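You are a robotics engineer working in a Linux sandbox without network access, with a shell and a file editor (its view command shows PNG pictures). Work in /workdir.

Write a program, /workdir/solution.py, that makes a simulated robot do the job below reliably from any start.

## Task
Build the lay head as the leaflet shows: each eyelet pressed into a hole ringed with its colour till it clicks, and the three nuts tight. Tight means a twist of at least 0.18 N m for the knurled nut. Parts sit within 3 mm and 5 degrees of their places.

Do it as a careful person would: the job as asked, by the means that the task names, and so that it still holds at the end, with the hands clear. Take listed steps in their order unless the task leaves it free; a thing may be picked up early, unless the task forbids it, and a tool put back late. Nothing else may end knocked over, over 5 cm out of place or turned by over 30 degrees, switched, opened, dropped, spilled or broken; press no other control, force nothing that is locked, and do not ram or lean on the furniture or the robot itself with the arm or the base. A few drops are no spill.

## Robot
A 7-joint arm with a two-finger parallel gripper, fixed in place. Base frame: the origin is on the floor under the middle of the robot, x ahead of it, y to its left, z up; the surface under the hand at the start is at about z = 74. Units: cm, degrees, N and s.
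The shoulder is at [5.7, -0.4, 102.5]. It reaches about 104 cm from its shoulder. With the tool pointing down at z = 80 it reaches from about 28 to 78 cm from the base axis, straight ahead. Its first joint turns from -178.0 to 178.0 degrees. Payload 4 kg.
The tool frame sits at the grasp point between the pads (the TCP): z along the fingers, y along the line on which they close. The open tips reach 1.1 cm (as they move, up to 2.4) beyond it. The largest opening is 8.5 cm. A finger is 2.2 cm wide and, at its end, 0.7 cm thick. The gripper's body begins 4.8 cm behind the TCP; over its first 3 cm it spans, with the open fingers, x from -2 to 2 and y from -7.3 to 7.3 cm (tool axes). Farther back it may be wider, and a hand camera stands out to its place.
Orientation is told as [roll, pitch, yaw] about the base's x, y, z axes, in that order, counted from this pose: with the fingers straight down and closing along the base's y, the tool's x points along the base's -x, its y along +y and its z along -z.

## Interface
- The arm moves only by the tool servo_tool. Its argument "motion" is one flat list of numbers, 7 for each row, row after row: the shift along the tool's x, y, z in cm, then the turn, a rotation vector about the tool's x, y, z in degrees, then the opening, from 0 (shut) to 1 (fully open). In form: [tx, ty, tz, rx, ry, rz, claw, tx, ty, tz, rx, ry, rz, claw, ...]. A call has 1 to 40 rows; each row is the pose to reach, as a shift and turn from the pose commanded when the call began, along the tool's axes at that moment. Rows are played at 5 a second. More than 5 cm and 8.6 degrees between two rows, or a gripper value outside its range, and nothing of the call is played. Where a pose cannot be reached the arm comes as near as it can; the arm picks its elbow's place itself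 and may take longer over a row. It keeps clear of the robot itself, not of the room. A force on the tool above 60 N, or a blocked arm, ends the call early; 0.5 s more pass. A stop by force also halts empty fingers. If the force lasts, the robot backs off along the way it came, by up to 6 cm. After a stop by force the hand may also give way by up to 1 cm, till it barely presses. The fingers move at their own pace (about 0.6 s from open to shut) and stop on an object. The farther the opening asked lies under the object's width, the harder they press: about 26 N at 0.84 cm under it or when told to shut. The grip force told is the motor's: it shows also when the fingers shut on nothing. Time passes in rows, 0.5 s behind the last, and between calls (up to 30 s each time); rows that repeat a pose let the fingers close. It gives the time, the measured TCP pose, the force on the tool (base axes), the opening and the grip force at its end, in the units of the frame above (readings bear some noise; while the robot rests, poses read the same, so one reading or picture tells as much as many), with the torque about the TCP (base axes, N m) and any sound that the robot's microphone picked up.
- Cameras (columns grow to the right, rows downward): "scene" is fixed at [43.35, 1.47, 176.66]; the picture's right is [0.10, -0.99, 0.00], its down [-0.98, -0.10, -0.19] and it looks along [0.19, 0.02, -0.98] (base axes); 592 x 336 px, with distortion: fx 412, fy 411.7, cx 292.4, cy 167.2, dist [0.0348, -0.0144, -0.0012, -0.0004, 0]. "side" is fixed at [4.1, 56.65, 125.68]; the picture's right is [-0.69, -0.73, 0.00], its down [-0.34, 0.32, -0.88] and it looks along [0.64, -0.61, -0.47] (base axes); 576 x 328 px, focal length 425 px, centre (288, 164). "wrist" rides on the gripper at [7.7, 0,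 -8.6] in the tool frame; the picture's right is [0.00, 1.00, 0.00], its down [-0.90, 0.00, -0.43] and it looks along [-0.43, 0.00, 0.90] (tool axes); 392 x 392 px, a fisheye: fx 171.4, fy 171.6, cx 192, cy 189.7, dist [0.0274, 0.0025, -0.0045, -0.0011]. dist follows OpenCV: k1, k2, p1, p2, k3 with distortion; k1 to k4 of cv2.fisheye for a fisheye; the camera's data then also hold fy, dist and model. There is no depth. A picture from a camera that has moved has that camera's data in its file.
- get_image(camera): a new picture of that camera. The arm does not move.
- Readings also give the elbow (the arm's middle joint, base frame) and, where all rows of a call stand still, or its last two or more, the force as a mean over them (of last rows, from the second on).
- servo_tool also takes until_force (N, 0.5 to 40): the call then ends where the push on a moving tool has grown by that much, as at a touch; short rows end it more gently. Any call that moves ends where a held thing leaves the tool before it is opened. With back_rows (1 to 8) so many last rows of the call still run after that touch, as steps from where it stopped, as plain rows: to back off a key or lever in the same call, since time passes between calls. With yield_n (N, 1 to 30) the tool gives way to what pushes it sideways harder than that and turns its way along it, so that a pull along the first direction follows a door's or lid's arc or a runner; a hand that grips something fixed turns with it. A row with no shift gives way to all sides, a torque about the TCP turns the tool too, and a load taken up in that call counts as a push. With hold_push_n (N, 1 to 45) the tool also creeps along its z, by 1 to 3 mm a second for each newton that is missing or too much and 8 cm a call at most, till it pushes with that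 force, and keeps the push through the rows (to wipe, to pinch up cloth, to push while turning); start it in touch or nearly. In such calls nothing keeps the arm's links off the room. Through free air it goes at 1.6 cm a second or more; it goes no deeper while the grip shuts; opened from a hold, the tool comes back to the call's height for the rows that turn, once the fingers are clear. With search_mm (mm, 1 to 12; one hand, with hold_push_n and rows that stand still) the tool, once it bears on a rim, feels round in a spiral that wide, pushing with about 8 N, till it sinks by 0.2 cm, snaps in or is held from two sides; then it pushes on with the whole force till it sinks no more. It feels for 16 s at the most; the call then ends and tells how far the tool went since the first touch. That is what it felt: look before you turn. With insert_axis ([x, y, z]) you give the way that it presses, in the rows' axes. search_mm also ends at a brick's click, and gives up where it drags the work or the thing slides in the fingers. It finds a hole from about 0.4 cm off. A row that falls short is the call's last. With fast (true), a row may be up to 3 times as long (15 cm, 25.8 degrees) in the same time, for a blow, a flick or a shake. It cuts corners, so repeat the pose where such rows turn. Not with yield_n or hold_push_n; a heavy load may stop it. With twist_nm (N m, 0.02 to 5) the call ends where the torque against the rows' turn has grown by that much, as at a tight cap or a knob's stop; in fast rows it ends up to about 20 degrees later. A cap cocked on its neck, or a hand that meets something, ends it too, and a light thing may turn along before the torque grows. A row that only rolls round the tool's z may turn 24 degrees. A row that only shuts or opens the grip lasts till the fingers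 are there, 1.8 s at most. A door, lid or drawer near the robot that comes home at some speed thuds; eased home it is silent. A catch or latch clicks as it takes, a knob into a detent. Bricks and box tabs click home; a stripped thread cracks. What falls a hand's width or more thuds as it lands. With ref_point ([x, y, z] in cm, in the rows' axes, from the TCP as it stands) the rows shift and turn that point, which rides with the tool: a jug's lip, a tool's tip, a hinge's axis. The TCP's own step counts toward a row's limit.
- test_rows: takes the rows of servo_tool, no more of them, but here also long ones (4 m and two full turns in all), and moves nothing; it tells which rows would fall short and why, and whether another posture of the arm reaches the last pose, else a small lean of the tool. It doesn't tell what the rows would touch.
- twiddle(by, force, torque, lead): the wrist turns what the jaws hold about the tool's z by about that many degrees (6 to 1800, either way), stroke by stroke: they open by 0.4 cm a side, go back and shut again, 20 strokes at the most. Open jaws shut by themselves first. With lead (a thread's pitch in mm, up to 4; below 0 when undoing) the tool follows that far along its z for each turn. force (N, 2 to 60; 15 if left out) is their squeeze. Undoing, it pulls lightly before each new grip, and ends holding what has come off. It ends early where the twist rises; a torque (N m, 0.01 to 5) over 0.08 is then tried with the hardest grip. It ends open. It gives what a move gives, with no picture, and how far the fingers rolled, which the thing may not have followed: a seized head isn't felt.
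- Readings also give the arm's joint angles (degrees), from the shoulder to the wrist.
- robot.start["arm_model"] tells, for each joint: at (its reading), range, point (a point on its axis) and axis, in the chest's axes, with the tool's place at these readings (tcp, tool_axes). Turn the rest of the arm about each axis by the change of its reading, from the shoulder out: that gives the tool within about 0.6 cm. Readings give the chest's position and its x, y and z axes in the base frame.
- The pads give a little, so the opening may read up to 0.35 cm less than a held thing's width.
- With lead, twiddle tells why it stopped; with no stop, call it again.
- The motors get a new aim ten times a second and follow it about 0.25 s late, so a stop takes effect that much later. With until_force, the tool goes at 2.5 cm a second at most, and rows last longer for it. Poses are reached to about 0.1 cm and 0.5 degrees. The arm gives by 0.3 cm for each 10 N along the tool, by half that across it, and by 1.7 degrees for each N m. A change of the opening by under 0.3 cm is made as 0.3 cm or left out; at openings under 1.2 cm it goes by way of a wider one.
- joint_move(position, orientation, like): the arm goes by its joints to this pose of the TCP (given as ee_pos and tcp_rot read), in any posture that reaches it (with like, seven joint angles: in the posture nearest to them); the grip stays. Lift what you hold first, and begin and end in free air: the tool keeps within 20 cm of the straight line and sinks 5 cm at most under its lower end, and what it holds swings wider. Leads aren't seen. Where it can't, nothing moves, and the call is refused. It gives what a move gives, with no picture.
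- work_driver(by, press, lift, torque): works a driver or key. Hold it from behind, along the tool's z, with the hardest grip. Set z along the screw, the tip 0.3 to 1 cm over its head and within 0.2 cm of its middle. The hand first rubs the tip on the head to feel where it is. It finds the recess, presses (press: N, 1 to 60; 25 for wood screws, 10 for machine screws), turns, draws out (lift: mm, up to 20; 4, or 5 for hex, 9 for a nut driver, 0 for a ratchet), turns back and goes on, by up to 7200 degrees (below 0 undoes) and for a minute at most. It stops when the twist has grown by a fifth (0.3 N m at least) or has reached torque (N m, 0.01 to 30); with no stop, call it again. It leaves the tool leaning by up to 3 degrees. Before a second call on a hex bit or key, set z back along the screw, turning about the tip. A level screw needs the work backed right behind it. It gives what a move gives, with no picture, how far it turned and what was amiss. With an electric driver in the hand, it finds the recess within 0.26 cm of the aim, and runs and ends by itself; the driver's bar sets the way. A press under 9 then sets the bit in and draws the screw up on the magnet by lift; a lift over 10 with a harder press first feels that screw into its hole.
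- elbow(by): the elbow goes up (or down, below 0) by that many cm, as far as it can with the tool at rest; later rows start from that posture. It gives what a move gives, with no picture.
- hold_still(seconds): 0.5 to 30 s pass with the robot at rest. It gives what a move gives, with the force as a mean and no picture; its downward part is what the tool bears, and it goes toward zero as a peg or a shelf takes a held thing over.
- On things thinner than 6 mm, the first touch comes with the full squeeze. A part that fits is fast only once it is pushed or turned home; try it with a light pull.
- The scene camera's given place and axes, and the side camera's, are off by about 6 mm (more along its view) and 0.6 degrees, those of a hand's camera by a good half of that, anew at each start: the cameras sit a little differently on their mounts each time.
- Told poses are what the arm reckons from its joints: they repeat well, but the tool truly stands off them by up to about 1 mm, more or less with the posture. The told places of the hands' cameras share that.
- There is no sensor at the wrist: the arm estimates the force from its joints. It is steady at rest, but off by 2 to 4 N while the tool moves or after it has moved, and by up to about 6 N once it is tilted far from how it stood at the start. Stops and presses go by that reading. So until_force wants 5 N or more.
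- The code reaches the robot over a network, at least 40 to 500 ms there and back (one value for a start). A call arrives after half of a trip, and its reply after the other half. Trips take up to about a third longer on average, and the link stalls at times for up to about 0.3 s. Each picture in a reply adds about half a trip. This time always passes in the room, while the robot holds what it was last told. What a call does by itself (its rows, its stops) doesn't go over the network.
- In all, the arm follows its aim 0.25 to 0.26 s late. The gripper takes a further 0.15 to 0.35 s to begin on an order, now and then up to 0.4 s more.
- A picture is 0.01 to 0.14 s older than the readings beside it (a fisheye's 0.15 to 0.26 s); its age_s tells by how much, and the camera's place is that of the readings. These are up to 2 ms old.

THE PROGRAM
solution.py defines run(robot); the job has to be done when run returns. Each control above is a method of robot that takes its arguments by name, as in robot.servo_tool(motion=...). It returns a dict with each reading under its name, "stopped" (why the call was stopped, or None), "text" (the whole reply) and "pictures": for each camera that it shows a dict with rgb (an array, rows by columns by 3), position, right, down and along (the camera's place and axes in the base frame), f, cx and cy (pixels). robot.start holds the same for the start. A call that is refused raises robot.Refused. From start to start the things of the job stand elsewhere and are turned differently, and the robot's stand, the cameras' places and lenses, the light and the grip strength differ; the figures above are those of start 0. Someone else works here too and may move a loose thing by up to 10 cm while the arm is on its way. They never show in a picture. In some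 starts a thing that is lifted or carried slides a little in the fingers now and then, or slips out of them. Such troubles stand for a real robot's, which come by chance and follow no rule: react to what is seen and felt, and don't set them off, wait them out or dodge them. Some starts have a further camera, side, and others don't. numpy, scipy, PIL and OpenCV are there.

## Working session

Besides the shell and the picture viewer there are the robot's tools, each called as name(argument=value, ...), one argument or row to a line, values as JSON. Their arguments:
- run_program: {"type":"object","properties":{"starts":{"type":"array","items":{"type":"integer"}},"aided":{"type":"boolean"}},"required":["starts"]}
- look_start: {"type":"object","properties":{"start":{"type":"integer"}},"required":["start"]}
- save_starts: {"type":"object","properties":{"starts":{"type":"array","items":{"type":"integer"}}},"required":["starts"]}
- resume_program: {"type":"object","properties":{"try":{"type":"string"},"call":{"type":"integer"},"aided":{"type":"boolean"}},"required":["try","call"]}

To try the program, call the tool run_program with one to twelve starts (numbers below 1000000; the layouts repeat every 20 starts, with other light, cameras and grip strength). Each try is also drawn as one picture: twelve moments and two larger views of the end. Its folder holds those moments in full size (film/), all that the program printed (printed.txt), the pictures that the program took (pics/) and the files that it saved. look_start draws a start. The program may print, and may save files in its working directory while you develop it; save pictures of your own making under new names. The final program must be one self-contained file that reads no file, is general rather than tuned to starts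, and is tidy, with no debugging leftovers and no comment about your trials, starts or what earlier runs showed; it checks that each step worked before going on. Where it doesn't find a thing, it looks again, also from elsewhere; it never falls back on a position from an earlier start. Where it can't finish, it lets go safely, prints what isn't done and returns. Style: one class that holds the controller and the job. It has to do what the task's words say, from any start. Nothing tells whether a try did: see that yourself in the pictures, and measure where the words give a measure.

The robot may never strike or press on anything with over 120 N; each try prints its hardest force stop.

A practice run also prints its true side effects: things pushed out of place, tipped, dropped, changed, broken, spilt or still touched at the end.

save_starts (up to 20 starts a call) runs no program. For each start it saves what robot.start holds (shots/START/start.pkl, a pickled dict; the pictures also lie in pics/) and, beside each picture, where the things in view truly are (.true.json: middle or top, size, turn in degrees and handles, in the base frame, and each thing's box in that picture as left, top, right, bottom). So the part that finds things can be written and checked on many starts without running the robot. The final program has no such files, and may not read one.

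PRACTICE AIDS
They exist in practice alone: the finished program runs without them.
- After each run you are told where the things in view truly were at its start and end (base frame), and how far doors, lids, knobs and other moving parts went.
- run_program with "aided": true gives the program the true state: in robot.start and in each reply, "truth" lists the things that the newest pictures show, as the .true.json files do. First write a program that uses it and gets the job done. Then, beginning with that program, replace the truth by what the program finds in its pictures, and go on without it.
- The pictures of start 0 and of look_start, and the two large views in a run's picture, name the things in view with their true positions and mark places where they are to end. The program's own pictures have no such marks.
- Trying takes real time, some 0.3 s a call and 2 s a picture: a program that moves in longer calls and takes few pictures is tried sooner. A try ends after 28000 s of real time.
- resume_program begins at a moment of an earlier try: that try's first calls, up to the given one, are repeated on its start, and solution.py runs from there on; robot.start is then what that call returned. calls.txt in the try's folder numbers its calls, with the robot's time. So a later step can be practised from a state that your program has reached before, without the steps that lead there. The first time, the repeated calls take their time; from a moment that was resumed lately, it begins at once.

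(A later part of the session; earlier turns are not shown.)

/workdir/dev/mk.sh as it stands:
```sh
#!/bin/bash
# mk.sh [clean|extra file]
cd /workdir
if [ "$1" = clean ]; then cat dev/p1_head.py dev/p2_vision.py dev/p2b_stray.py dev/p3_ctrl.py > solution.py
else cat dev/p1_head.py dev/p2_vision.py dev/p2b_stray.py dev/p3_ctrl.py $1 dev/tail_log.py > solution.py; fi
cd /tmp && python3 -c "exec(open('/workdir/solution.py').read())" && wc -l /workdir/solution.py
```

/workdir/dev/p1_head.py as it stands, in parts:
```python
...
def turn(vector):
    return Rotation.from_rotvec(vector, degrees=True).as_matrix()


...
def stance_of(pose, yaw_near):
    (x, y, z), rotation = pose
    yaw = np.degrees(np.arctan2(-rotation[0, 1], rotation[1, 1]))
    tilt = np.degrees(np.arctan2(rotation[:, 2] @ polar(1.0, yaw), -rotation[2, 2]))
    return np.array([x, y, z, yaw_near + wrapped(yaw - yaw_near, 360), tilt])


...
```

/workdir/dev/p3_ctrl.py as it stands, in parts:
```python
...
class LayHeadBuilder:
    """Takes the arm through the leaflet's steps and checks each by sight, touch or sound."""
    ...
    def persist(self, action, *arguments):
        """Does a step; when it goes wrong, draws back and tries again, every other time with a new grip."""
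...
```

run_program(
  starts=[108,109,110,111,112,113,114,115,116,119],
)

```text
start 108: the program ran to its end; ended at 1787 s after 683 calls; force stops 0; side effects: none; picture: runs/029_start108/film.png
truly, at the start (base frame, cm): lay plate middle [64.6, 4.5, 78.4], turned -113.0 degrees; die carrier middle [75.2, -19.3, 75.1], turned -101.0 degrees; closing die middle [72.0, -33.7, 75.4], turned -61.0 degrees; long spacer middle [62.0, -13.5, 77.3], turned -90.0 degrees; long spacer middle [62.0, -20.0, 77.3], turned -90.0 degrees; long spacer middle [62.0, -26.5, 77.3], turned -90.0 degrees; pink eyelet middle [58.5, 34.8, 75.6], turned -90.0 degrees; pink eyelet middle [64.1, 40.2, 75.6], turned -90.0 degrees; pink eyelet middle [58.5, 24.0, 75.6], turned -90.0 degrees; black eyelet middle [64.1, 29.4, 75.6], turned -90.0 degrees; white eyelet middle [69.7, 34.8, 75.6], turned -90.0 degrees; white eyelet middle [58.5, 40.2, 75.6], turned -90.0 degrees; black eyelet middle [69.7, 24.0, 75.6], turned -90.0 degrees; white eyelet middle [58.5, 29.4, 75.6], turned -90.0 degrees; white eyelet middle [64.1, 34.8, 75.6], turned -90.0 degrees; black eyelet middle [69.7, 40.2, 75.6], turned -90.0 degrees
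truly, at the end (base frame, cm): lay plate middle [64.6, 4.5, 78.4], turned -113.0 degrees; die carrier middle [66.1, 3.8, 82.3], turned -113.0 degrees; closing die middle [75.5, -43.7, 75.4], turned 94.0 degrees; long spacer middle [70.4, 2.0, 78.7], turned -71.0 degrees; long spacer middle [63.8, 10.8, 78.7], turned -59.0 degrees; long spacer middle [59.5, 0.7, 78.7], turned -66.0 degrees; pink eyelet middle [61.5, 5.8, 76.2], turned -110.0 degrees; pink eyelet middle [65.0, 1.1, 76.2], turned -125.0 degrees; pink eyelet middle [67.3, 6.5, 76.2], turned -127.0 degrees; black eyelet middle [71.8, 9.9, 76.2], turned -101.0 degrees; white eyelet middle [71.2, -1.7, 76.2], turned -51.0 degrees; white eyelet middle [60.5, 12.5, 76.2], turned -124.0 degrees; black eyelet middle [56.3, 8.0, 76.2], turned -109.0 degrees; white eyelet middle [73.6, 4.0, 76.2], turned -115.0 degrees; white eyelet middle [56.0, 1.8, 76.2], turned -120.0 degrees; black eyelet middle [65.7, -4.5, 76.2], turned -126.0 degrees
Trying again: the part slipped out of the fingers
Trying again: the arm fell short
Trying again: the arm fell short
Trying again: the arm fell short
Trying again: the arm fell short
Trying again: the arm fell short
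Trying again: the arm fell short
Stopping: the arm fell short
Not fitted: 1 x die

start 109: the program ran to its end; ended at 1636 s after 613 calls; force stops 0; side effects: none; picture: runs/029_start109/film.png
truly, at the start (base frame, cm): lay plate middle [64.7, 3.1, 78.4], turned -81.0 degrees; die carrier middle [73.1, -20.3, 75.1], turned -84.0 degrees; closing die middle [71.1, -33.5, 75.4], turned -117.0 degrees; long spacer middle [62.0, -13.5, 77.3], turned -90.0 degrees; long spacer middle [62.0, -20.0, 77.3], turned -90.0 degrees; long spacer middle [62.0, -26.5, 77.3], turned -90.0 degrees; pink eyelet middle [58.5, 34.8, 75.6], turned -90.0 degrees; pink eyelet middle [64.1, 40.1, 75.6], turned -78.0 degrees; pink eyelet middle [58.5, 24.0, 75.6], turned -90.0 degrees; black eyelet middle [64.1, 29.4, 75.6], turned -90.0 degrees; white eyelet middle [69.7, 34.8, 75.6], turned -90.0 degrees; white eyelet middle [58.5, 40.2, 75.6], turned -90.0 degrees; black eyelet middle [69.7, 24.0, 75.6], turned -90.0 degrees; white eyelet middle [58.5, 29.4, 75.6], turned -90.0 degrees; white eyelet middle [64.1, 34.8, 75.6], turned -90.0 degrees; black eyelet middle [69.7, 40.2, 75.6], turned -90.0 degrees
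truly, at the end (base frame, cm): lay plate middle [64.7, 3.1, 78.4], turned -81.0 degrees; die carrier middle [66.2, 3.4, 82.3], turned -81.0 degrees; closing die middle [64.7, 3.1, 83.4], turned -87.0 degrees; long spacer middle [71.1, 4.1, 78.7], turned -63.0 degrees; long spacer middle [60.7, 8.1, 78.7], turned -59.0 degrees; long spacer middle [62.5, -2.9, 78.7], turned -74.0 degrees; pink eyelet middle [61.3, 2.6, 76.2], turned -154.0 degrees; pink eyelet middle [66.8, 0.5, 76.2], turned -114.0 degrees; pink eyelet middle [65.9, 6.3, 76.2], turned -110.0 degrees; black eyelet middle [67.9, 11.5, 76.2], turned -116.0 degrees; white eyelet middle [73.5, 1.4, 76.2], turned -168.0 degrees; white eyelet middle [57.0, 7.7, 76.2], turned -115.0 degrees; black eyelet middle [55.8, 1.7, 76.2], turned -110.0 degrees; white eyelet middle [72.6, 7.5, 76.2], turned -80.0 degrees; white eyelet middle [58.8, -3.7, 76.2], turned -128.0 degrees; black eyelet middle [70.4, -3.9, 76.2], turned -121.0 degrees
Trying again: the part slipped out of the fingers
The lay head is built.

start 110: the program ran to its end; ended at 1393 s after 597 calls; force stops 0; side effects: none; picture: runs/029_start110/film.png
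truly, at the start (base frame, cm): lay plate middle [62.4, 4.9, 78.4], turned -113.0 degrees; die carrier middle [79.2, -20.0, 75.1], turned -81.0 degrees; closing die middle [62.5, -35.9, 75.4], turned -89.0 degrees; long spacer middle [62.0, -13.5, 77.3], turned -90.0 degrees; long spacer middle [62.0, -20.0, 77.3], turned -90.0 degrees; long spacer middle [62.0, -26.5, 77.3], turned -90.0 degrees; pink eyelet middle [58.5, 34.8, 75.6], turned -90.0 degrees; pink eyelet middle [64.1, 40.2, 75.6], turned -90.0 degrees; pink eyelet middle [58.5, 24.0, 75.6], turned -90.0 degrees; black eyelet middle [64.1, 29.4, 75.6], turned -90.0 degrees; white eyelet middle [69.7, 34.8, 75.6], turned -90.0 degrees; white eyelet middle [58.5, 40.2, 75.6], turned -90.0 degrees; black eyelet middle [69.7, 24.0, 75.6], turned -90.0 degrees; white eyelet middle [58.5, 29.4, 75.6], turned -90.0 degrees; white eyelet middle [64.1, 34.8, 75.6], turned -90.0 degrees; black eyelet middle [69.7, 40.2, 75.6], turned -90.0 degrees
truly, at the end (base frame, cm): lay plate middle [62.4, 4.9, 78.4], turned -113.0 degrees; die carrier middle [64.0, 4.3, 82.3], turned -113.0 degrees; closing die middle [62.4, 4.9, 83.4], turned -54.0 degrees; long spacer middle [68.3, 2.5, 78.7], turned -72.0 degrees; long spacer middle [61.5, 11.3, 78.7], turned -59.0 degrees; long spacer middle [57.3, 1.1, 78.7], turned -66.0 degrees; pink eyelet middle [59.3, 6.2, 76.2], turned -110.0 degrees; pink eyelet middle [62.8, 1.6, 76.2], turned -124.0 degrees; pink eyelet middle [65.1, 7.0, 76.2], turned -115.0 degrees; black eyelet middle [69.6, 10.4, 76.2], turned -101.0 degrees; white eyelet middle [69.0, -1.2, 76.2], turned -53.0 degrees; white eyelet middle [58.3, 12.9, 76.2], turned -125.0 degrees; black eyelet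 middle [54.1, 8.4, 76.2], turned -110.0 degrees; white eyelet middle [71.4, 4.5, 76.2], turned -115.0 degrees; white eyelet middle [53.8, 2.3, 76.2], turned -115.0 degrees; black eyelet middle [63.5, -4.0, 76.2], turned -125.0 degrees
The lay head is built.

start 111: the program ran to its end; ended at 1715 s after 611 calls; force stops 0; side effects: none; picture: runs/029_start111/film.png
truly, at the start (base frame, cm): lay plate middle [65.3, 5.5, 78.4], turned -97.0 degrees; die carrier middle [74.3, -18.7, 75.1], turned -93.0 degrees; closing die middle [79.4, -34.7, 75.4], turned -126.0 degrees; long spacer middle [62.0, -13.5, 77.3], turned -90.0 degrees; long spacer middle [62.0, -20.0, 77.3], turned -90.0 degrees; long spacer middle [62.0, -26.5, 77.3], turned -90.0 degrees; pink eyelet middle [58.5, 34.8, 75.6], turned -90.0 degrees; pink eyelet middle [64.1, 40.2, 75.6], turned -90.0 degrees; pink eyelet middle [58.5, 24.0, 75.6], turned -90.0 degrees; black eyelet middle [64.1, 29.4, 75.6], turned -90.0 degrees; white eyelet middle [69.7, 34.8, 75.6], turned -90.0 degrees; white eyelet middle [58.5, 40.2, 75.6], turned -90.0 degrees; black eyelet middle [69.7, 24.0, 75.6], turned -90.0 degrees; white eyelet middle [58.5, 29.4, 75.6], turned -90.0 degrees; white eyelet middle [64.1, 34.8, 75.6], turned -90.0 degrees; black eyelet middle [69.7, 40.2, 75.6], turned -90.0 degrees
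truly, at the end (base frame, cm): lay plate middle [65.3, 5.5, 78.4], turned -97.0 degrees; die carrier middle [66.9, 5.4, 82.3], turned -97.0 degrees; closing die middle [65.3, 5.5, 83.4], turned -97.0 degrees; long spacer middle [71.6, 4.7, 78.7], turned -64.0 degrees; long spacer middle [62.9, 11.5, 78.7], turned -59.0 degrees; long spacer middle [61.4, 0.4, 78.7], turned -66.0 degrees; pink eyelet middle [61.9, 6.0, 76.2], turned -95.0 degrees; pink eyelet middle [66.6, 2.4, 76.2], turned -125.0 degrees; pink eyelet middle [67.4, 8.2, 76.2], turned -105.0 degrees; black eyelet middle [70.7, 12.7, 76.2], turned -85.0 degrees; white eyelet middle [73.3, 1.4, 76.2], turned -174.0 degrees; white eyelet middle [59.2, 12.1, 76.2], turned -110.0 degrees; black eyelet middle [56.4, 6.7, 76.2], turned -100.0 degrees; white eyelet middle [74.1, 7.5, 76.2], turned -101.0 degrees; white eyelet middle [57.7, 0.6, 76.2], turned -122.0 degrees; black eyelet middle [68.8, -2.8, 76.2], turned -127.0 degrees
The lay head is built.

start 112: the program ran to its end; ended at 1387 s after 595 calls; force stops 0; side effects: none; picture: runs/029_start112/film.png
truly, at the start (base frame, cm): lay plate middle [63.4, 5.8, 78.4], turned -110.0 degrees; die carrier middle [77.0, -19.0, 75.1], turned -66.0 degrees; closing die middle [68.1, -32.2, 75.4], turned -72.0 degrees; long spacer middle [62.0, -13.5, 77.3], turned -90.0 degrees; long spacer middle [62.0, -20.0, 77.3], turned -90.0 degrees; long spacer middle [62.0, -26.5, 77.3], turned -90.0 degrees; pink eyelet middle [58.5, 34.8, 75.6], turned -90.0 degrees; pink eyelet middle [64.1, 40.2, 75.6], turned -90.0 degrees; pink eyelet middle [58.5, 24.0, 75.6], turned -90.0 degrees; black eyelet middle [64.1, 29.4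, 75.6], turned -90.0 degrees; white eyelet middle [69.7, 34.8, 75.6], turned -90.0 degrees; white eyelet middle [58.5, 40.2, 75.6], turned -90.0 degrees; black eyelet middle [69.7, 24.0, 75.6], turned -90.0 degrees; white eyelet middle [58.5, 29.4, 75.6], turned -90.0 degrees; white eyelet middle [64.1, 34.8, 75.6], turned -90.0 degrees; black eyelet middle [69.7, 40.2, 75.6], turned -90.0 degrees
truly, at the end (base frame, cm): lay plate middle [63.5, 5.8, 78.4], turned -109.0 degrees; die carrier middle [63.1, 7.4, 82.3], turned 11.0 degrees; closing die middle [63.5, 5.8, 83.4], turned -46.0 degrees; long spacer middle [69.5, 3.6, 78.7], turned -64.0 degrees; long spacer middle [62.3, 12.1, 78.7], turned -62.0 degrees; long spacer middle [58.6, 1.6, 78.7], turned -66.0 degrees; pink eyelet middle [60.2, 6.9, 76.2], turned -104.0 degrees; pink eyelet middle [64.1, 2.5, 76.2], turned -125.0 degrees; pink eyelet middle [66.0, 8.0, 76.2], turned -115.0 degrees; black eyelet middle [70.3, 11.7, 76.2], turned -95.0 degrees; white eyelet middle [70.4, 0.1, 76.2], turned 170.0 degrees; white eyelet middle [58.9, 13.6, 76.2], turned -120.0 degrees; black eyelet middle [55.0, 8.8, 76.2], turned -110.0 degrees; white eyelet middle [72.5, 5.9, 76.2], turned -110.0 degrees; white eyelet middle [55.0, 2.6, 76.2], turned -115.0 degrees; black eyelet middle [65.1, -3.0, 76.2], turned -125.0 degrees
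The lay head is built.

start 113: the program ran to its end; ended at 1454 s after 600 calls; force stops 0; side effects: none; picture: runs/029_start113/film.png
truly, at the start (base frame, cm): lay plate middle [65.4, 2.9, 78.4], turned -100.0 degrees; die carrier middle [81.1, -19.9, 75.1], turned -76.0 degrees; closing die middle [71.2, -35.9, 75.4], turned -78.0 degrees; long spacer middle [62.0, -13.5, 77.3], turned -90.0 degrees; long spacer middle [62.0, -20.0, 77.3], turned -90.0 degrees; long spacer middle [62.0, -26.5, 77.3], turned -90.0 degrees; pink eyelet middle [58.5, 34.8, 75.6], turned -90.0 degrees; pink eyelet middle [64.1, 40.2, 75.6], turned -90.0 degrees; pink eyelet middle [58.5, 24.0, 75.6], turned -90.0 degrees; black eyelet middle [64.1, 29.4, 75.6], turned -90.0 degrees; white eyelet middle [69.7, 34.8, 75.6], turned -89.0 degrees; white eyelet middle [58.5, 40.2, 75.6], turned -90.0 degrees; black eyelet middle [69.7, 24.0, 75.6], turned -90.0 degrees; white eyelet middle [58.5, 29.4, 75.6], turned -90.0 degrees; white eyelet middle [64.1, 34.8, 75.6], turned -90.0 degrees; black eyelet middle [69.7, 40.2, 75.6], turned -90.0 degrees
truly, at the end (base frame, cm): lay plate middle [65.4, 2.9, 78.4], turned -100.0 degrees; die carrier middle [67.1, 2.6, 82.3], turned -100.0 degrees; closing die middle [65.5, 2.9, 83.4], turned -43.0 degrees; long spacer middle [71.7, 1.7, 78.7], turned -67.0 degrees; long spacer middle [63.4, 8.9, 78.7], turned -59.0 degrees; long spacer middle [61.3, -2.0, 78.7], turned -67.0 degrees; pink eyelet middle [62.1, 3.5, 76.2], turned -95.0 degrees; pink eyelet middle [66.6, -0.3, 76.2], turned -126.0 degrees; pink eyelet middle [67.6, 5.5, 76.2], turned -110.0 degrees; black eyelet middle [71.3, 9.7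, 76.2], turned -85.0 degrees; white eyelet middle [73.2, -1.7, 76.2], turned -176.0 degrees; white eyelet middle [59.7, 9.8, 76.2], turned -115.0 degrees; black eyelet middle [56.6, 4.5, 76.2], turned -105.0 degrees; white eyelet middle [74.3, 4.4, 76.2], turned -105.0 degrees; white eyelet middle [57.6, -1.6, 76.2], turned -120.0 degrees; black eyelet middle [68.5, -5.6, 76.2], turned -127.0 degrees
The lay head is built.

start 114: the program ran to its end; ended at 1554 s after 605 calls; force stops 0; side effects: none; picture: runs/029_start114/film.png
truly, at the start (base frame, cm): lay plate middle [64.6, 4.4, 78.4], turned -90.0 degrees; die carrier middle [77.2, -19.4, 75.1], turned -92.0 degrees; closing die middle [72.1, -32.8, 75.4], turned -99.0 degrees; long spacer middle [62.0, -13.5, 77.3], turned -90.0 degrees; long spacer middle [62.0, -20.0, 77.3], turned -90.0 degrees; long spacer middle [62.0, -26.5, 77.3], turned -90.0 degrees; pink eyelet middle [58.5, 34.8, 75.6], turned -90.0 degrees; pink eyelet middle [64.1, 40.2, 75.6], turned -90.0 degrees; pink eyelet middle [58.5, 24.0, 75.6], turned -90.0 degrees; black eyelet middle [64.1, 29.4, 75.6], turned -90.0 degrees; white eyelet middle [69.7, 34.8, 75.6], turned -90.0 degrees; white eyelet middle [58.6, 40.2, 75.6], turned -87.0 degrees; black eyelet middle [69.7, 24.0, 75.6], turned -90.0 degrees; white eyelet middle [58.5, 29.4, 75.6], turned -90.0 degrees; white eyelet middle [64.1, 34.8, 75.6], turned -90.0 degrees; black eyelet middle [69.7, 40.2, 75.6], turned -90.0 degrees
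truly, at the end (base frame, cm): lay plate middle [64.5, 4.4, 78.4], turned -90.0 degrees; die carrier middle [66.1, 4.5, 82.3], turned -90.0 degrees; closing die middle [64.5, 4.4, 83.4], turned -69.0 degrees; long spacer middle [70.9, 4.4, 78.7], turned -63.0 degrees; long spacer middle [61.3, 10.0, 78.7], turned -60.0 degrees; long spacer middle [61.2, -1.2, 78.7], turned -68.0 degrees; pink eyelet middle [61.1, 4.4, 76.2], turned -84.0 degrees; pink eyelet middle [66.2, 1.4, 76.2], turned -125.0 degrees; pink eyelet middle [66.2, 7.3, 76.2], turned -110.0 degrees; black eyelet middle [69.0, 12.2, 76.2], turned -125.0 degrees; white eyelet middle [72.9, 1.3, 76.2], turned -172.0 degrees; white eyelet middle [57.6, 10.2, 76.2], turned -113.0 degrees; black eyelet middle [55.5, 4.4, 76.2], turned -105.0 degrees; white eyelet middle [72.9, 7.5, 76.2], turned -90.0 degrees; white eyelet middle [57.6, -1.4, 76.2], turned -121.0 degrees; black eyelet middle [69.0, -3.4, 76.2], turned -126.0 degrees
The lay head is built.

start 115: the program ran to its end; ended at 1704 s after 684 calls; force stops 0; side effects: none; picture: runs/029_start115/film.png
truly, at the start (base frame, cm): lay plate middle [63.4, 2.8, 78.4], turned -104.0 degrees; die carrier middle [74.6, -20.0, 75.1], turned -94.0 degrees; closing die middle [80.0, -33.3, 75.4], turned -99.0 degrees; long spacer middle [62.0, -13.5, 77.3], turned -90.0 degrees; long spacer middle [62.0, -20.0, 77.3], turned -90.0 degrees; long spacer middle [62.0, -26.5, 77.3], turned -90.0 degrees; pink eyelet middle [58.5, 34.8, 75.6], turned -90.0 degrees; pink eyelet middle [64.1, 40.2, 75.6], turned -90.0 degrees; pink eyelet middle [58.5, 24.0, 75.6], turned -90.0 degrees; black eyelet middle [64.1, 29.4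, 75.6], turned -90.0 degrees; white eyelet middle [69.7, 34.8, 75.6], turned -90.0 degrees; white eyelet middle [58.5, 40.2, 75.6], turned -90.0 degrees; black eyelet middle [69.7, 24.0, 75.6], turned -90.0 degrees; white eyelet middle [58.5, 29.4, 75.6], turned -90.0 degrees; white eyelet middle [64.1, 34.8, 75.6], turned -90.0 degrees; black eyelet middle [69.7, 40.2, 75.6], turned -90.0 degrees
truly, at the end (base frame, cm): lay plate middle [63.4, 2.8, 78.4], turned -104.0 degrees; die carrier middle [65.0, 2.5, 82.3], turned -104.0 degrees; closing die middle [63.4, 2.9, 83.4], turned -69.0 degrees; long spacer middle [69.6, 1.2, 78.7], turned -70.0 degrees; long spacer middle [61.7, 9.0, 78.7], turned -59.0 degrees; long spacer middle [58.9, -1.8, 78.7], turned -67.0 degrees; pink eyelet middle [60.1, 3.7, 76.2], turned -100.0 degrees; pink eyelet middle [64.3, -0.5, 76.2], turned -125.0 degrees; pink eyelet middle [65.7, 5.2, 76.2], turned -111.0 degrees; black eyelet middle [65.8, -5.9, 76.2], turned -120.0 degrees; white eyelet middle [70.8, -2.3, 76.2], turned -180.0 degrees; white eyelet middle [58.1, 10.1, 76.2], turned -115.0 degrees; black eyelet middle [69.7, 9.2, 76.2], turned -84.0 degrees; white eyelet middle [72.3, 3.7, 76.2], turned -105.0 degrees; white eyelet middle [55.2, -1.1, 76.2], turned -120.0 degrees; black eyelet middle [54.6, 5.1, 76.2], turned -115.0 degrees
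The lay head is built.

start 116: the program ran to its end; ended at 1883 s after 730 calls; force stops 0; side effects: none; picture: runs/029_start116/film.png
truly, at the start (base frame, cm): lay plate middle [62.0, 3.7, 78.4], turned -97.0 degrees; die carrier middle [77.1, -23.2, 75.1], turned -81.0 degrees; closing die middle [72.1, -36.6, 75.4], turned -58.0 degrees; long spacer middle [62.0, -13.5, 77.3], turned -90.0 degrees; long spacer middle [62.0, -20.0, 77.3], turned -90.0 degrees; long spacer middle [62.0, -26.5, 77.3], turned -90.0 degrees; pink eyelet middle [58.5, 34.8, 75.6], turned -90.0 degrees; pink eyelet middle [64.1, 40.2, 75.6], turned -90.0 degrees; pink eyelet middle [58.5, 24.0, 75.6], turned -90.0 degrees; black eyelet middle [64.1, 29.4, 75.6], turned -90.0 degrees; white eyelet middle [69.7, 34.8, 75.6], turned -90.0 degrees; white eyelet middle [58.5, 40.2, 75.6], turned -90.0 degrees; black eyelet middle [69.7, 24.0, 75.6], turned -90.0 degrees; white eyelet middle [58.5, 29.4, 75.6], turned -90.0 degrees; white eyelet middle [64.1, 34.8, 75.6], turned -90.0 degrees; black eyelet middle [69.7, 40.2, 75.6], turned -90.0 degrees
truly, at the end (base frame, cm): lay plate middle [62.0, 3.7, 78.4], turned -97.0 degrees; die carrier middle [63.6, 3.5, 82.3], turned -97.0 degrees; closing die middle [62.0, 3.7, 83.4], turned -29.0 degrees; long spacer middle [68.3, 2.9, 78.7], turned -61.0 degrees; long spacer middle [59.6, 9.6, 78.7], turned -57.0 degrees; long spacer middle [58.2, -1.5, 78.7], turned -68.0 degrees; pink eyelet middle [58.7, 4.1, 76.2], turned -94.0 degrees; pink eyelet middle [63.3, 0.5, 76.2], turned -125.0 degrees; pink eyelet middle [64.1, 6.4, 76.2], turned -110.0 degrees; black eyelet middle [67.5, 10.8, 76.2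], turned -85.0 degrees; white eyelet middle [70.0, -0.4, 76.2], turned -164.0 degrees; white eyelet middle [55.9, 10.3, 76.2], turned -115.0 degrees; black eyelet middle [53.1, 4.8, 76.2], turned -102.0 degrees; white eyelet middle [70.8, 5.7, 76.2], turned -100.0 degrees; white eyelet middle [54.5, -1.2, 76.2], turned -120.0 degrees; black eyelet middle [65.5, -4.6, 76.2], turned -125.0 degrees
Trying again: the part slipped out of the fingers
Trying again: the die is not where it was seen
Trying again: the part slipped out of the fingers
The lay head is built.

start 119: the program ran to its end; ended at 1589 s after 600 calls; force stops 0; side effects: none; picture: runs/029_start119/film.png
truly, at the start (base frame, cm): lay plate middle [67.3, 6.9, 78.4], turned -73.0 degrees; die carrier middle [73.4, -20.3, 75.1], turned -82.0 degrees; closing die middle [65.0, -35.9, 75.4], turned -95.0 degrees; long spacer middle [62.0, -13.5, 77.3], turned -90.0 degrees; long spacer middle [62.0, -20.0, 77.3], turned -90.0 degrees; long spacer middle [62.0, -26.5, 77.3], turned -90.0 degrees; pink eyelet middle [58.5, 34.8, 75.6], turned -90.0 degrees; pink eyelet middle [64.1, 40.2, 75.6], turned -90.0 degrees; pink eyelet middle [58.5, 24.0, 75.6], turned -90.0 degrees; black eyelet middle [64.1, 29.4, 75.6], turned -90.0 degrees; white eyelet middle [69.7, 34.8, 75.6], turned -90.0 degrees; white eyelet middle [58.5, 40.2, 75.6], turned -90.0 degrees; black eyelet middle [69.7, 24.0, 75.6], turned -90.0 degrees; white eyelet middle [58.5, 29.4, 75.6], turned -101.0 degrees; white eyelet middle [64.1, 34.8, 75.6], turned -90.0 degrees; black eyelet middle [69.7, 40.2, 75.6], turned -90.0 degrees
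truly, at the end (base frame, cm): lay plate middle [67.3, 6.9, 78.4], turned -73.0 degrees; die carrier middle [68.9, 7.3, 82.3], turned -73.0 degrees; closing die middle [67.4, 6.8, 83.4], turned -60.0 degrees; long spacer middle [73.5, 8.7, 78.7], turned -65.0 degrees; long spacer middle [62.7, 11.2, 78.7], turned -57.0 degrees; long spacer middle [66.0, 0.6, 78.7], turned -66.0 degrees; pink eyelet middle [64.1, 5.9, 76.2], turned -150.0 degrees; pink eyelet middle [69.8, 4.6, 76.2], turned -120.0 degrees; pink eyelet middle [68.1, 10.2, 76.2], turned -105.0 degrees; black eyelet middle [74.0, 0.8, 76.2], turned -133.0 degrees; white eyelet middle [76.3, 6.4, 76.2], turned -153.0 degrees; white eyelet middle [59.0, 10.3, 76.2], turned -115.0 degrees; black eyelet middle [69.3, 15.6, 76.2], turned -105.0 degrees; white eyelet middle [74.5, 12.3, 76.2], turned -86.0 degrees; white eyelet middle [62.5, -0.7, 76.2], turned -120.0 degrees; black eyelet middle [58.8, 4.2, 76.2], turned -115.0 degrees
The lay head is built.
```

```bash
cd /workdir; cp solution.py dev/solution_v029.py; ls runs/029_start108; wc -l runs/029_start108/calls.txt; tail -n 95 runs/029_start108/calls.txt | cut -c1-220
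```

```text
calls.txt
film
film.png
pics
printed.txt
solution.py
683 runs/029_start108/calls.txt
589 1598.7 s servo_tool
590 1599.8 s servo_tool
591 1603.9 s servo_tool
592 1605.4 s hold_still
593 1605.8 s get_image
594 1610.2 s servo_tool
595 1611.6 s hold_still
596 1611.9 s get_image
597 1616.2 s servo_tool
598 1617.6 s hold_still
599 1618.0 s get_image
600 1621.1 s servo_tool
601 1622.5 s hold_still
602 1622.9 s get_image
603 1627.2 s servo_tool
604 1628.6 s hold_still
605 1629.0 s get_image
606 1633.4 s servo_tool
607 1634.8 s hold_still
608 1635.2 s get_image
609 1639.7 s servo_tool
610 1641.3 s servo_tool
611 1642.7 s servo_tool
612 1645.1 s servo_tool
613 1646.5 s hold_still
614 1646.8 s get_image
615 1651.1 s servo_tool
616 1652.7 s hold_still
617 1653.1 s get_image
618 1657.5 s servo_tool
619 1658.9 s hold_still
620 1659.4 s get_image
621 1663.6 s servo_tool
622 1666.0 s servo_tool
623 1668.0 s servo_tool
624 1670.3 s servo_tool
625 1671.6 s hold_still
626 1672.0 s get_image
627 1676.6 s servo_tool
628 1678.0 s hold_still
629 1678.5 s get_image
630 1682.8 s servo_tool
631 1684.2 s hold_still
632 1684.7 s get_image
633 1689.0 s servo_tool
634 1690.5 s servo_tool
635 1691.7 s servo_tool
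636 1694.0 s servo_tool
637 1695.4 s hold_still
638 1695.8 s get_image
639 1700.2 s servo_tool
640 1701.7 s hold_still
641 1702.0 s get_image
642 1706.3 s servo_tool
643 1707.8 s hold_still
644 1708.2 s get_image
645 1712.3 s servo_tool
646 1713.8 s servo_tool
647 1715.0 s servo_tool
648 1717.2 s servo_tool
649 1718.7 s hold_still
650 1719.1 s get_image
651 1723.5 s servo_tool
652 1724.9 s hold_still
653 1725.3 s get_image
654 1729.6 s servo_tool
655 1731.0 s hold_still
656 1731.4 s get_image
657 1735.6 s servo_tool
658 1737.2 s servo_tool
659 1738.4 s servo_tool
660 1740.7 s servo_tool
661 1742.2 s hold_still
662 1742.6 s get_image
663 1747.0 s servo_tool
664 1748.4 s hold_still
665 1748.8 s get_image
666 1753.1 s servo_tool
667 1754.6 s hold_still
668 1755.0 s get_image
669 1759.5 s servo_tool
670 1761.2 s servo_tool
671 1762.4 s servo_tool
672 1764.8 s servo_tool
673 1766.2 s hold_still
674 1766.6 s get_image
675 1770.9 s servo_tool
676 1772.4 s hold_still
677 1772.8 s get_image
678 1777.1 s servo_tool
679 1778.5 s hold_still
680 1779.0 s get_image
681 1783.5 s servo_tool
682 1785.5 s servo_tool
683 1786.6 s servo_tool
```

View /workdir/runs/029_start108/film.png

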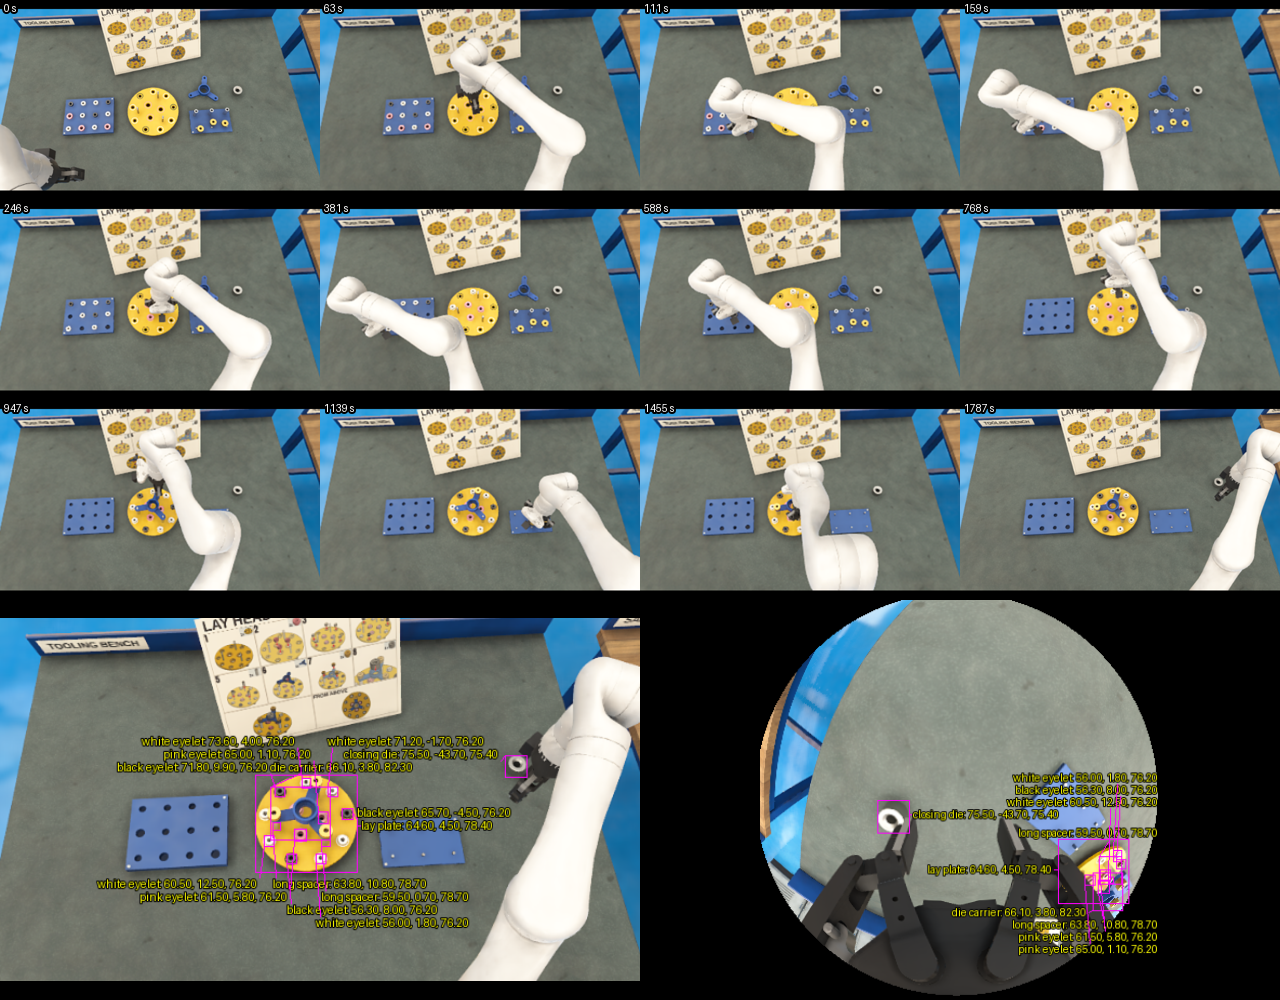

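```bash
cd /workdir; cat dev/tail_log.py; echo ------; cat dev/x_drop3.py; echo -----; cat dev/x_reach.py; sed -n 570,592p runs/029_start108/calls.txt; ls runs/029_start108/pics | tail -n 8; cat runs/029_start108/pics/$(ls runs/029_start108/pics | grep json | tail -n 1)
```

```text
# ---- dev logging
import pickle as _pk, time as _t, traceback as _tb
np.set_printoptions(suppress=True,precision=2,linewidth=250)
_L=open('short.log','w'); _S=dict(n=0,depth=0,truth=None,b=None,calls=0)
def log(*a): print(' '*_S['depth'],*a,file=_L,flush=True)
_SKIP=('time_s','ee_pos','tcp_rot','ft_force','moment','finger_gap','finger_force','stopped','text','pictures','truth','elbow','chest position','chest axes','joint angles',"joints allow a turn about the tool's z of",'arm_model','mean force')
def _r(x):
    if isinstance(x,SimpleNamespace):
        if hasattr(x,'quality'): return f"fit({_r(getattr(x,'pose',None))},q={x.quality:.2f},n={getattr(x,'count',0)})"
        if hasattr(x,'image'): return 'view'
        return '{'+','.join(f'{k}={_r(v)}' for k,v in vars(x).items())+'}'
    if isinstance(x,tuple) and len(x)==2 and getattr(x[1],'shape',0)==(3,3): return f"P({np.round(x[0],2)},{Rotation.from_matrix(x[1]).as_rotvec(degrees=True).round(1)})"
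    if isinstance(x,(list,tuple)): return '['+','.join(_r(v) for v in x[:14])+']'
    if callable(x): return x.__name__
    if isinstance(x,dict): return ''
    if isinstance(x,float): return f'{x:.2f}'
    return str(x)[:150]
class _Proxy:
    def __init__(s,r): s._r=r; s.start=r.start; s.Refused=r.Refused
    def __getattr__(s,name):
        f=getattr(s._r,name)
        def g(**kw):
            try: l=f(**kw)
            except s.Refused as e: log('REFUSED',name,e); raise
            _S['calls']+=1; b=_S['b']
            if name=='get_image':
                p=dict(l['pictures'][kw['camera']]); p['png']=cv2.imencode('.png',p.pop('rgb'))[1]
                _pk.dump(dict(p,ee=b.tool[0],R=b.tool[1],gap=b.gap,mount=b.mount,truth=l.get('truth'),plate=b.plate,held=b.held and vars(b.held),stock=[vars(i) for i in b.stock],fitted=b.fitted,table=b.table),open(f"v{_S['n']:03d}.pkl",'wb'))
                log(f"#{_S['calls']} PIC v{_S['n']:03d}"); _S['n']+=1; return l
            if name=='test_rows': log(l['text']); return l
            e=''
            if name=='servo_tool':
                e=np.array(l['ee_pos'])-apply(b.aim,kw['motion'][-7:-4])
            st=(l['stopped'] or '').replace('the force on the tool changed by as much as was asked; the commanded pose now lies on the row\'s line, as far along as the tool got','TOUCH')
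            log(f"#{_S['calls']}",name[:5],l['time_s'],np.array(l['ee_pos']),l['tcp_rot'],'e',e,'F',l.get('mean force') or l['ft_force'],'Mz',l['moment'][2],'g',l['finger_gap'],l['finger_force'],'q',np.round(l['joint angles']).astype(int) if name!='hold_still' else '',{k:v for k,v in kw.items() if k not in('motion','seconds')} or '',st,{k:v for k,v in l.items() if k not in _SKIP and not k.startswith('stopped')} or '')
            return l
        return g
def _wrap(name,f):
    def g(s,*a,**k):
        _S['b']=s; quiet=name in('turning_plan','fit_plate','track_held','detect_plate','height_over','track_plate','picking_stance','find')
        if not quiet: log('>',name,*[_r(x) for x in a],k or '')
        _S['depth']+=1
        try: out=f(s,*a,**k)
        except Exception as e:
            _S['depth']-=1; log('!',name,repr(e))
            if not isinstance(e,RuntimeError): log(_tb.format_exc())
            raise
        _S['depth']-=1
        if out is not None: log('<',name,_r(out))
        return out
    return g
for _n,_f in list(vars(LayHeadBuilder).items()):
    if callable(_f) and _n not in('__init__','read','resync','move','check_held','clear_level','high_over','look','solids','over_plate','held_pose','views_of_table','travel','obstacles','best_stance','placing_stance','steps','persist','run','clicked','forget','known_things','search_points'): setattr(LayHeadBuilder,_n,_wrap(_n,_f))
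_run=run
def run(robot):
    try: _run(_Proxy(robot)); _S['b'].look()
    except Exception as e: print('CRASH',repr(e)); log(_tb.format_exc())
    finally:
        b=_S['b']; log('END mount',b.mount,'plate',_r(b.plate),'table',b.table,b.colours,'cpu',_t.process_time())
------


_line_up = LayHeadBuilder.line_up
_D = dict(done=set(), rng=None)


def line_up(b, seat):
    kind = b.held.kind
    if _D['rng'] is None:
        _D['rng'] = np.random.default_rng(int(b.plate[0][0] * 1000))
    n_kind = sum(k == kind for k, _ in b.fitted)
    if kind not in EYELETS and len(b.fitted) not in _D['done']:
        _D['done'].add(len(b.fitted))
        if n_kind == 1 or (kind in ('carrier', 'die') and _D['rng'].random() < 0.25):
            _line_up(b, seat)
            b.held = None
            b.move(b.stance, gap=b.gap + 0.6, rest=2)
            b.move(b.stance, gap=0, rest=2) if b.gap < 0 else None
        else:
            goal = b.placing_stance(kind, b.held.grasp, seat)
            level = b.clear_level()
            up = within_reach(raised(b.stance, level - b.stance[2]))
            goal = within_reach(raised(goal, level - goal[2]))
            n = int(max(np.ceil(np.linalg.norm((goal - up)[:3]) / 3), np.ceil(np.linalg.norm((goal - up)[3:]) / 7)))
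            st = list(np.linspace(b.stance, up, 5)[1:]) + [up] + list(np.linspace(up, goal, n + 1)[1:]) + [goal] * 3
            k = int(_D['rng'].uniform(0, len(st) - 3))
            st = st[:k + 3]
            rows = [[*relative(b.aim, s[:3]), *Rotation.from_matrix(b.aim[1].T @ hand_rotation(*s[3:])).as_rotvec(degrees=True),
                     0 if i < k else min(1, (b.gap + 0.6) / FULL_GAP)] for i, s in enumerate(st)]
            b.held = None
            b.read(b.robot.servo_tool(motion=np.ravel(rows).tolist())); b.resync()
        b.left_at = b.tool[0]
        log('DROP', kind, b.tool[0], 'first view', _S['n'])
        raise RuntimeError('test drop')
    return _line_up(b, seat)


LayHeadBuilder.line_up = line_up
_sp = LayHeadBuilder.search_points
LayHeadBuilder.search_points = lambda b: _sp(b)[:12]
-----


def run(robot):
    b = LayHeadBuilder(robot); _S['b'] = b
    b.take_work_posture()
    for x, y in ((40, 2), (48, 6)):
        for yaw in (90, -90, 60, -60, 120, -120):
            b.travel(np.array([x, y, 88, yaw, 0.0]))
            rows = [[*relative(b.aim, s[:3]), *Rotation.from_matrix(b.aim[1].T @ hand_rotation(*s[3:])).as_rotvec(degrees=True), 0.3]
                    for s in (np.array([x, y, 88, yaw, 32.0]), np.array([x, y, 88, yaw, 64.0]), np.array([x, y, 76, yaw, 64.0]))]
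            print(x, y, yaw, np.round(b.reply['joint angles']), robot.test_rows(motion=np.ravel(rows).tolist())['text'][:300])
    for yaw in (90, -90):
        b.travel(np.array([43, 4, 88, yaw, 0.0]))
        b.move(np.array([43, 4, 88, yaw, 64.0])); b.move(np.array([43, 4, 79, yaw, 64.0]), step=1, until_force=10)
        print(yaw, np.round(b.reply['joint angles']), b.reply['elbow'], b.reply['ft_force'], b.reply['stopped'])
        b.robot.get_image(camera='wrist'); b.robot.hold_still(seconds=10)
        b.move(np.array([43, 4, 88, yaw, 64.0])); b.move(np.array([43, 4, 88, yaw, 0.0]))
        print(np.round(b.reply['joint angles']))
570 1527.2 s twiddle
571 1564.9 s twiddle
572 1566.2 s servo_tool
573 1568.5 s servo_tool
574 1572.7 s servo_tool
575 1574.7 s servo_tool
576 1576.2 s servo_tool
577 1579.4 s servo_tool
578 1580.8 s hold_still
579 1581.2 s get_image
580 1583.5 s servo_tool
581 1586.0 s servo_tool
582 1587.5 s hold_still
583 1588.0 s get_image
584 1589.3 s servo_tool
585 1591.2 s servo_tool
586 1593.4 s servo_tool
587 1595.2 s servo_tool
588 1597.2 s servo_tool
589 1598.7 s servo_tool
590 1599.8 s servo_tool
591 1603.9 s servo_tool
592 1605.4 s hold_still
733_wrist.json
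733_wrist.png
739_wrist.json
739_wrist.png
742_wrist.json
742_wrist.png
745_wrist.json
745_wrist.png
{"position": [59.33, -43.42, 97.61], "right": [-0.9556, 0.2947, -0.0034], "down": [0.2859, 0.9296, 0.2327], "along": [0.0717, 0.2214, -0.9725], "f": 171.4, "cx": 192.0, "cy": 189.7, "fy": 171.6, "dist": [0.0274, 0.0025, -0.0045, -0.0011], "model": "fisheye", "age_s": 0.235}
```

```bash
cd /workdir; cat > dev/x_res.py <<'EOF'


def run(robot):
    b = LayHeadBuilder(robot); _S['b'] = b
    b.stance = stance_of(b.tool, 0)
    t = {x['name']: x for x in robot.get_image(camera='scene')['truth']} if False else None
    b.table = 74.0
    b.plate = (np.array([64.6, 4.5, 76.2]), turn([0, 0, -23.0]))
    b.colours = ['pink'] * 3 + ['white', 'black', 'white'] * 3
    steps = b.steps()
    b.fitted = [(k, s) for _, k, s in steps[:-1]]
    b.left_at = np.array([72.0, -33.7, 85])
    global TRIES
    TRIES = 2
    b.persist(*steps[-1])
EOF
dev/mk.sh dev/x_res.py
```

```text
1545 /workdir/solution.py
```

resume_program(
  try="029_start108",
  call=590,
  aided=true,
)

```text
start 108: the program ran to its end; ended at 1665 s after 31 calls; force stops 0; side effects: none; picture: runs/030_start108/film.png
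truly, at the start (base frame, cm): lay plate middle [64.6, 4.5, 78.4], turned -113.0 degrees; die carrier middle [75.2, -19.3, 75.1], turned -101.0 degrees; closing die middle [72.0, -33.7, 75.4], turned -61.0 degrees; long spacer middle [62.0, -13.5, 77.3], turned -90.0 degrees; long spacer middle [62.0, -20.0, 77.3], turned -90.0 degrees; long spacer middle [62.0, -26.5, 77.3], turned -90.0 degrees; pink eyelet middle [58.5, 34.8, 75.6], turned -90.0 degrees; pink eyelet middle [64.1, 40.2, 75.6], turned -90.0 degrees; pink eyelet middle [58.5, 24.0, 75.6], turned -90.0 degrees; black eyelet middle [64.1, 29.4, 75.6], turned -90.0 degrees; white eyelet middle [69.7, 34.8, 75.6], turned -90.0 degrees; white eyelet middle [58.5, 40.2, 75.6], turned -90.0 degrees; black eyelet middle [69.7, 24.0, 75.6], turned -90.0 degrees; white eyelet middle [58.5, 29.4, 75.6], turned -90.0 degrees; white eyelet middle [64.1, 34.8, 75.6], turned -90.0 degrees; black eyelet middle [69.7, 40.2, 75.6], turned -90.0 degrees
truly, at the end (base frame, cm): lay plate middle [64.6, 4.5, 78.4], turned -113.0 degrees; die carrier middle [66.1, 3.8, 82.3], turned -113.0 degrees; closing die middle [75.5, -43.7, 75.4], turned 94.0 degrees; long spacer middle [70.4, 2.0, 78.7], turned -71.0 degrees; long spacer middle [63.8, 10.8, 78.7], turned -59.0 degrees; long spacer middle [59.5, 0.7, 78.7], turned -66.0 degrees; pink eyelet middle [61.5, 5.8, 76.2], turned -110.0 degrees; pink eyelet middle [65.0, 1.1, 76.2], turned -125.0 degrees; pink eyelet middle [67.3, 6.5, 76.2], turned -127.0 degrees; black eyelet middle [71.8, 9.9, 76.2], turned -101.0 degrees; white eyelet middle [71.2, -1.7, 76.2], turned -51.0 degrees; white eyelet middle [60.5, 12.5, 76.2], turned -124.0 degrees; black eyelet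 middle [56.3, 8.0, 76.2], turned -109.0 degrees; white eyelet middle [73.6, 4.0, 76.2], turned -115.0 degrees; white eyelet middle [56.0, 1.8, 76.2], turned -120.0 degrees; black eyelet middle [65.7, -4.5, 76.2], turned -126.0 degrees
Trying again: the arm fell short
CRASH RuntimeError('the arm fell short')
```

```bash
cd /workdir; f=$(find runs/030_start108 -name short.log); cut -c1-420 $f | head -n 48
```

```text
 > fit_loose die P([0.  0.  8.6],[0. 0. 0.]) 
  > insert die P([0.  0.  8.6],[0. 0. 0.]) 0.60 
   > take die P([0.  0.  8.6],[0. 0. 0.]) 
    > retrieve die P([0.  0.  8.6],[0. 0. 0.]) [[ 72.  -33.7  85. ]] 
     > locate die P([0.  0.  8.6],[0. 0. 0.]) [[ 72.  -33.7  85. ]] 
      > look_round [ 72.  -33.7  85. ] 
       #1 servo 1603.9 [ 64.11 -32.95  87.48] [0.1, 12.3, 78.1] e [-0.04 -0.   -0.02] F [-0.3, 0.1, -0.6] Mz -0.12 g 8.53 0.1 q [ -39   63  -46   48 -127  -83   82]   
       #2 hold_ 1605.4 [ 64.12 -32.95  87.48] [0.1, 12.3, 78.0] e  F [-0.32, 0.09, -0.68] Mz -0.12 g 8.53 0.2 q    
       #3 PIC v000
       #4 servo 1610.2 [ 62.14 -28.68  87.49] [-0.2, 11.7, -26.9] e [ 0.03 -0.03 -0.01] F [-0.7, 0.1, -0.2] Mz 0.01 g 8.53 0.0 q [ -35   68  -39   29 -146 -100  -10]   
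       #5 hold_ 1611.6 [ 62.14 -28.67  87.47] [-0.2, 11.7, -26.9] e  F [-0.78, 0.11, -0.32] Mz 0.01 g 8.53 0.0 q    
       #6 PIC v001
       #7 servo 1616.3 [ 66.76 -27.82  87.51] [0.0, 12.0, -132.0] e [-0.03 -0.03  0.01] F [-0.9, 1.1, -0.5] Mz -0.01 g 8.53 0.0 q [ -44   61  -41   48 -155  -74 -116]   
       #8 hold_ 1617.8 [ 66.77 -27.81  87.5 ] [0.1, 12.0, -131.9] e  F [-0.94, 0.98, -0.34] Mz 0.0 g 8.53 0.0 q    
       #9 PIC v002
      < look_round [view,view,view]
      > look_round [ 75.31 -43.49  76.74] 
       #10 servo 1621.8 [ 64.13 -33.02  87.48] [0.1, 11.9, -137.2] e [ 0.03  0.02 -0.02] F [-0.6, 1.6, 0.6] Mz -0.06 g 8.53 0.0 q [ -48   61  -40   48 -156  -74 -116]   
       #11 hold_ 1623.2 [ 64.15 -32.99  87.49] [0.1, 11.9, -137.2] e  F [-0.53, 1.52, 0.48] Mz -0.05 g 8.53 0.0 q    
       #12 PIC v003
       #13 servo 1628.3 [ 59.38 -33.41  87.52] [0.1, 12.1, -32.3] e [0.02 0.08 0.02] F [0.0, 0.4, -0.3] Mz 0.11 g 8.53 0.0 q [ -41   70  -50   29 -137 -102  -13]   
       #14 hold_ 1629.7 [ 59.37 -33.43  87.51] [0.0, 12.1, -32.4] e  F [-0.27, 0.4, -0.46] Mz 0.11 g 8.53 0.1 q    
       #15 PIC v004
       #16 servo 1634.5 [ 61.03 -37.97  87.5 ] [0.1, 12.3, 72.8] e [ 0.01 -0.02  0.  ] F [-0.3, 0.3, -0.2] Mz -0.13 g 8.53 0.1 q [ -46   66  -57   48 -118  -87   79]   
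       #17 hold_ 1635.9 [ 61.03 -37.96  87.47] [0.1, 12.3, 72.7] e  F [-0.45, 0.42, -0.09] Mz -0.12 g 8.53 0.1 q    
       #18 PIC v005
      < look_round [view,view,view]
     < locate {kind=die,pose=P([ 75.27 -43.53  76.82],[ 0.   0.  -0.1]),sightings=1}
     > hover {kind=die,pose=P([ 75.27 -43.53  76.82],[ 0.   0.  -0.1]),sightings=1} P([0.  0.  8.6],[0. 0. 0.]) 
      < picking_stance [ 74.61 -43.15  78.09 -30.    20.  ]
      #19 servo 1641.0 [ 65.93 -39.79  87.48] [-0.4, -0.1, 34.5] e [-8.68  3.36 -0.02] F [-1.5, 0.6, -0.8] Mz -0.03 g 5.24 0.2 q [ -34   78  -56    2 -124 -101   67]   {'out of reach, approached as far as the arm can': 'row 7 (row 7: joint 4 at its end (1 is at the shoulder); short by 1.1 cm and 7.0 degrees)'}
     ! hover RuntimeError('the arm fell short')
    ! retrieve RuntimeError('the arm fell short')
   ! take RuntimeError('the arm fell short')
  ! insert RuntimeError('the arm fell short')
 ! fit_loose RuntimeError('the arm fell short')
 > draw_back 
  #20 servo 1642.6 [ 65.89 -39.73  87.46] [-0.3, 0.0, 34.5] e [-0.04  0.06 -0.02] F [-0.78, 0.26, -1.19] Mz -0.01 g 6.23 0.1 q [ -35   77  -57    5 -124 -100   66]   
  #21 servo 1644.0 [ 65.5  -39.51  87.47] [0.0, -0.3, 34.4] e [-0.03  0.02 -0.03] F [-0.4, -0.4, -1.2] Mz 0.04 g 6.23 0.0 q [ -37   76  -58   11 -125  -98   62]   
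 > fit_loose die P([0.  0.  8.6],[0. 0. 0.]) 
  > insert die P([0.  0.  8.6],[0. 0. 0.]) 0.60 
   > take die P([0.  0.  8.6],[0. 0. 0.]) 
    > retrieve die P([0.  0.  8.6],[0. 0. 0.]) [[ 75.27 -43.53  76.82]] 
     > locate die P([0.  0.  8.6],[0. 0. 0.]) [[ 75.27 -43.53  76.82]] 
      > look_round [ 75.27 -43.53  76.82] 
       #22 servo 1646.4 [ 60.98 -37.98  87.51] [0.1, 11.9, 72.7] e [-0.02  0.    0.01] F [1.8, 0.0, -1.2] Mz -0.08 g 8.53 0.1 q [ -46   66  -58   48 -117  -87   79]   
       #23 hold_ 1647.8 [ 60.99 -37.96  87.46] [0.1, 11.8, 72.7] e  F [1.67, 0.2, -1.1] Mz -0.09 g 8.53 0.1 q    
       #24 PIC v006
```

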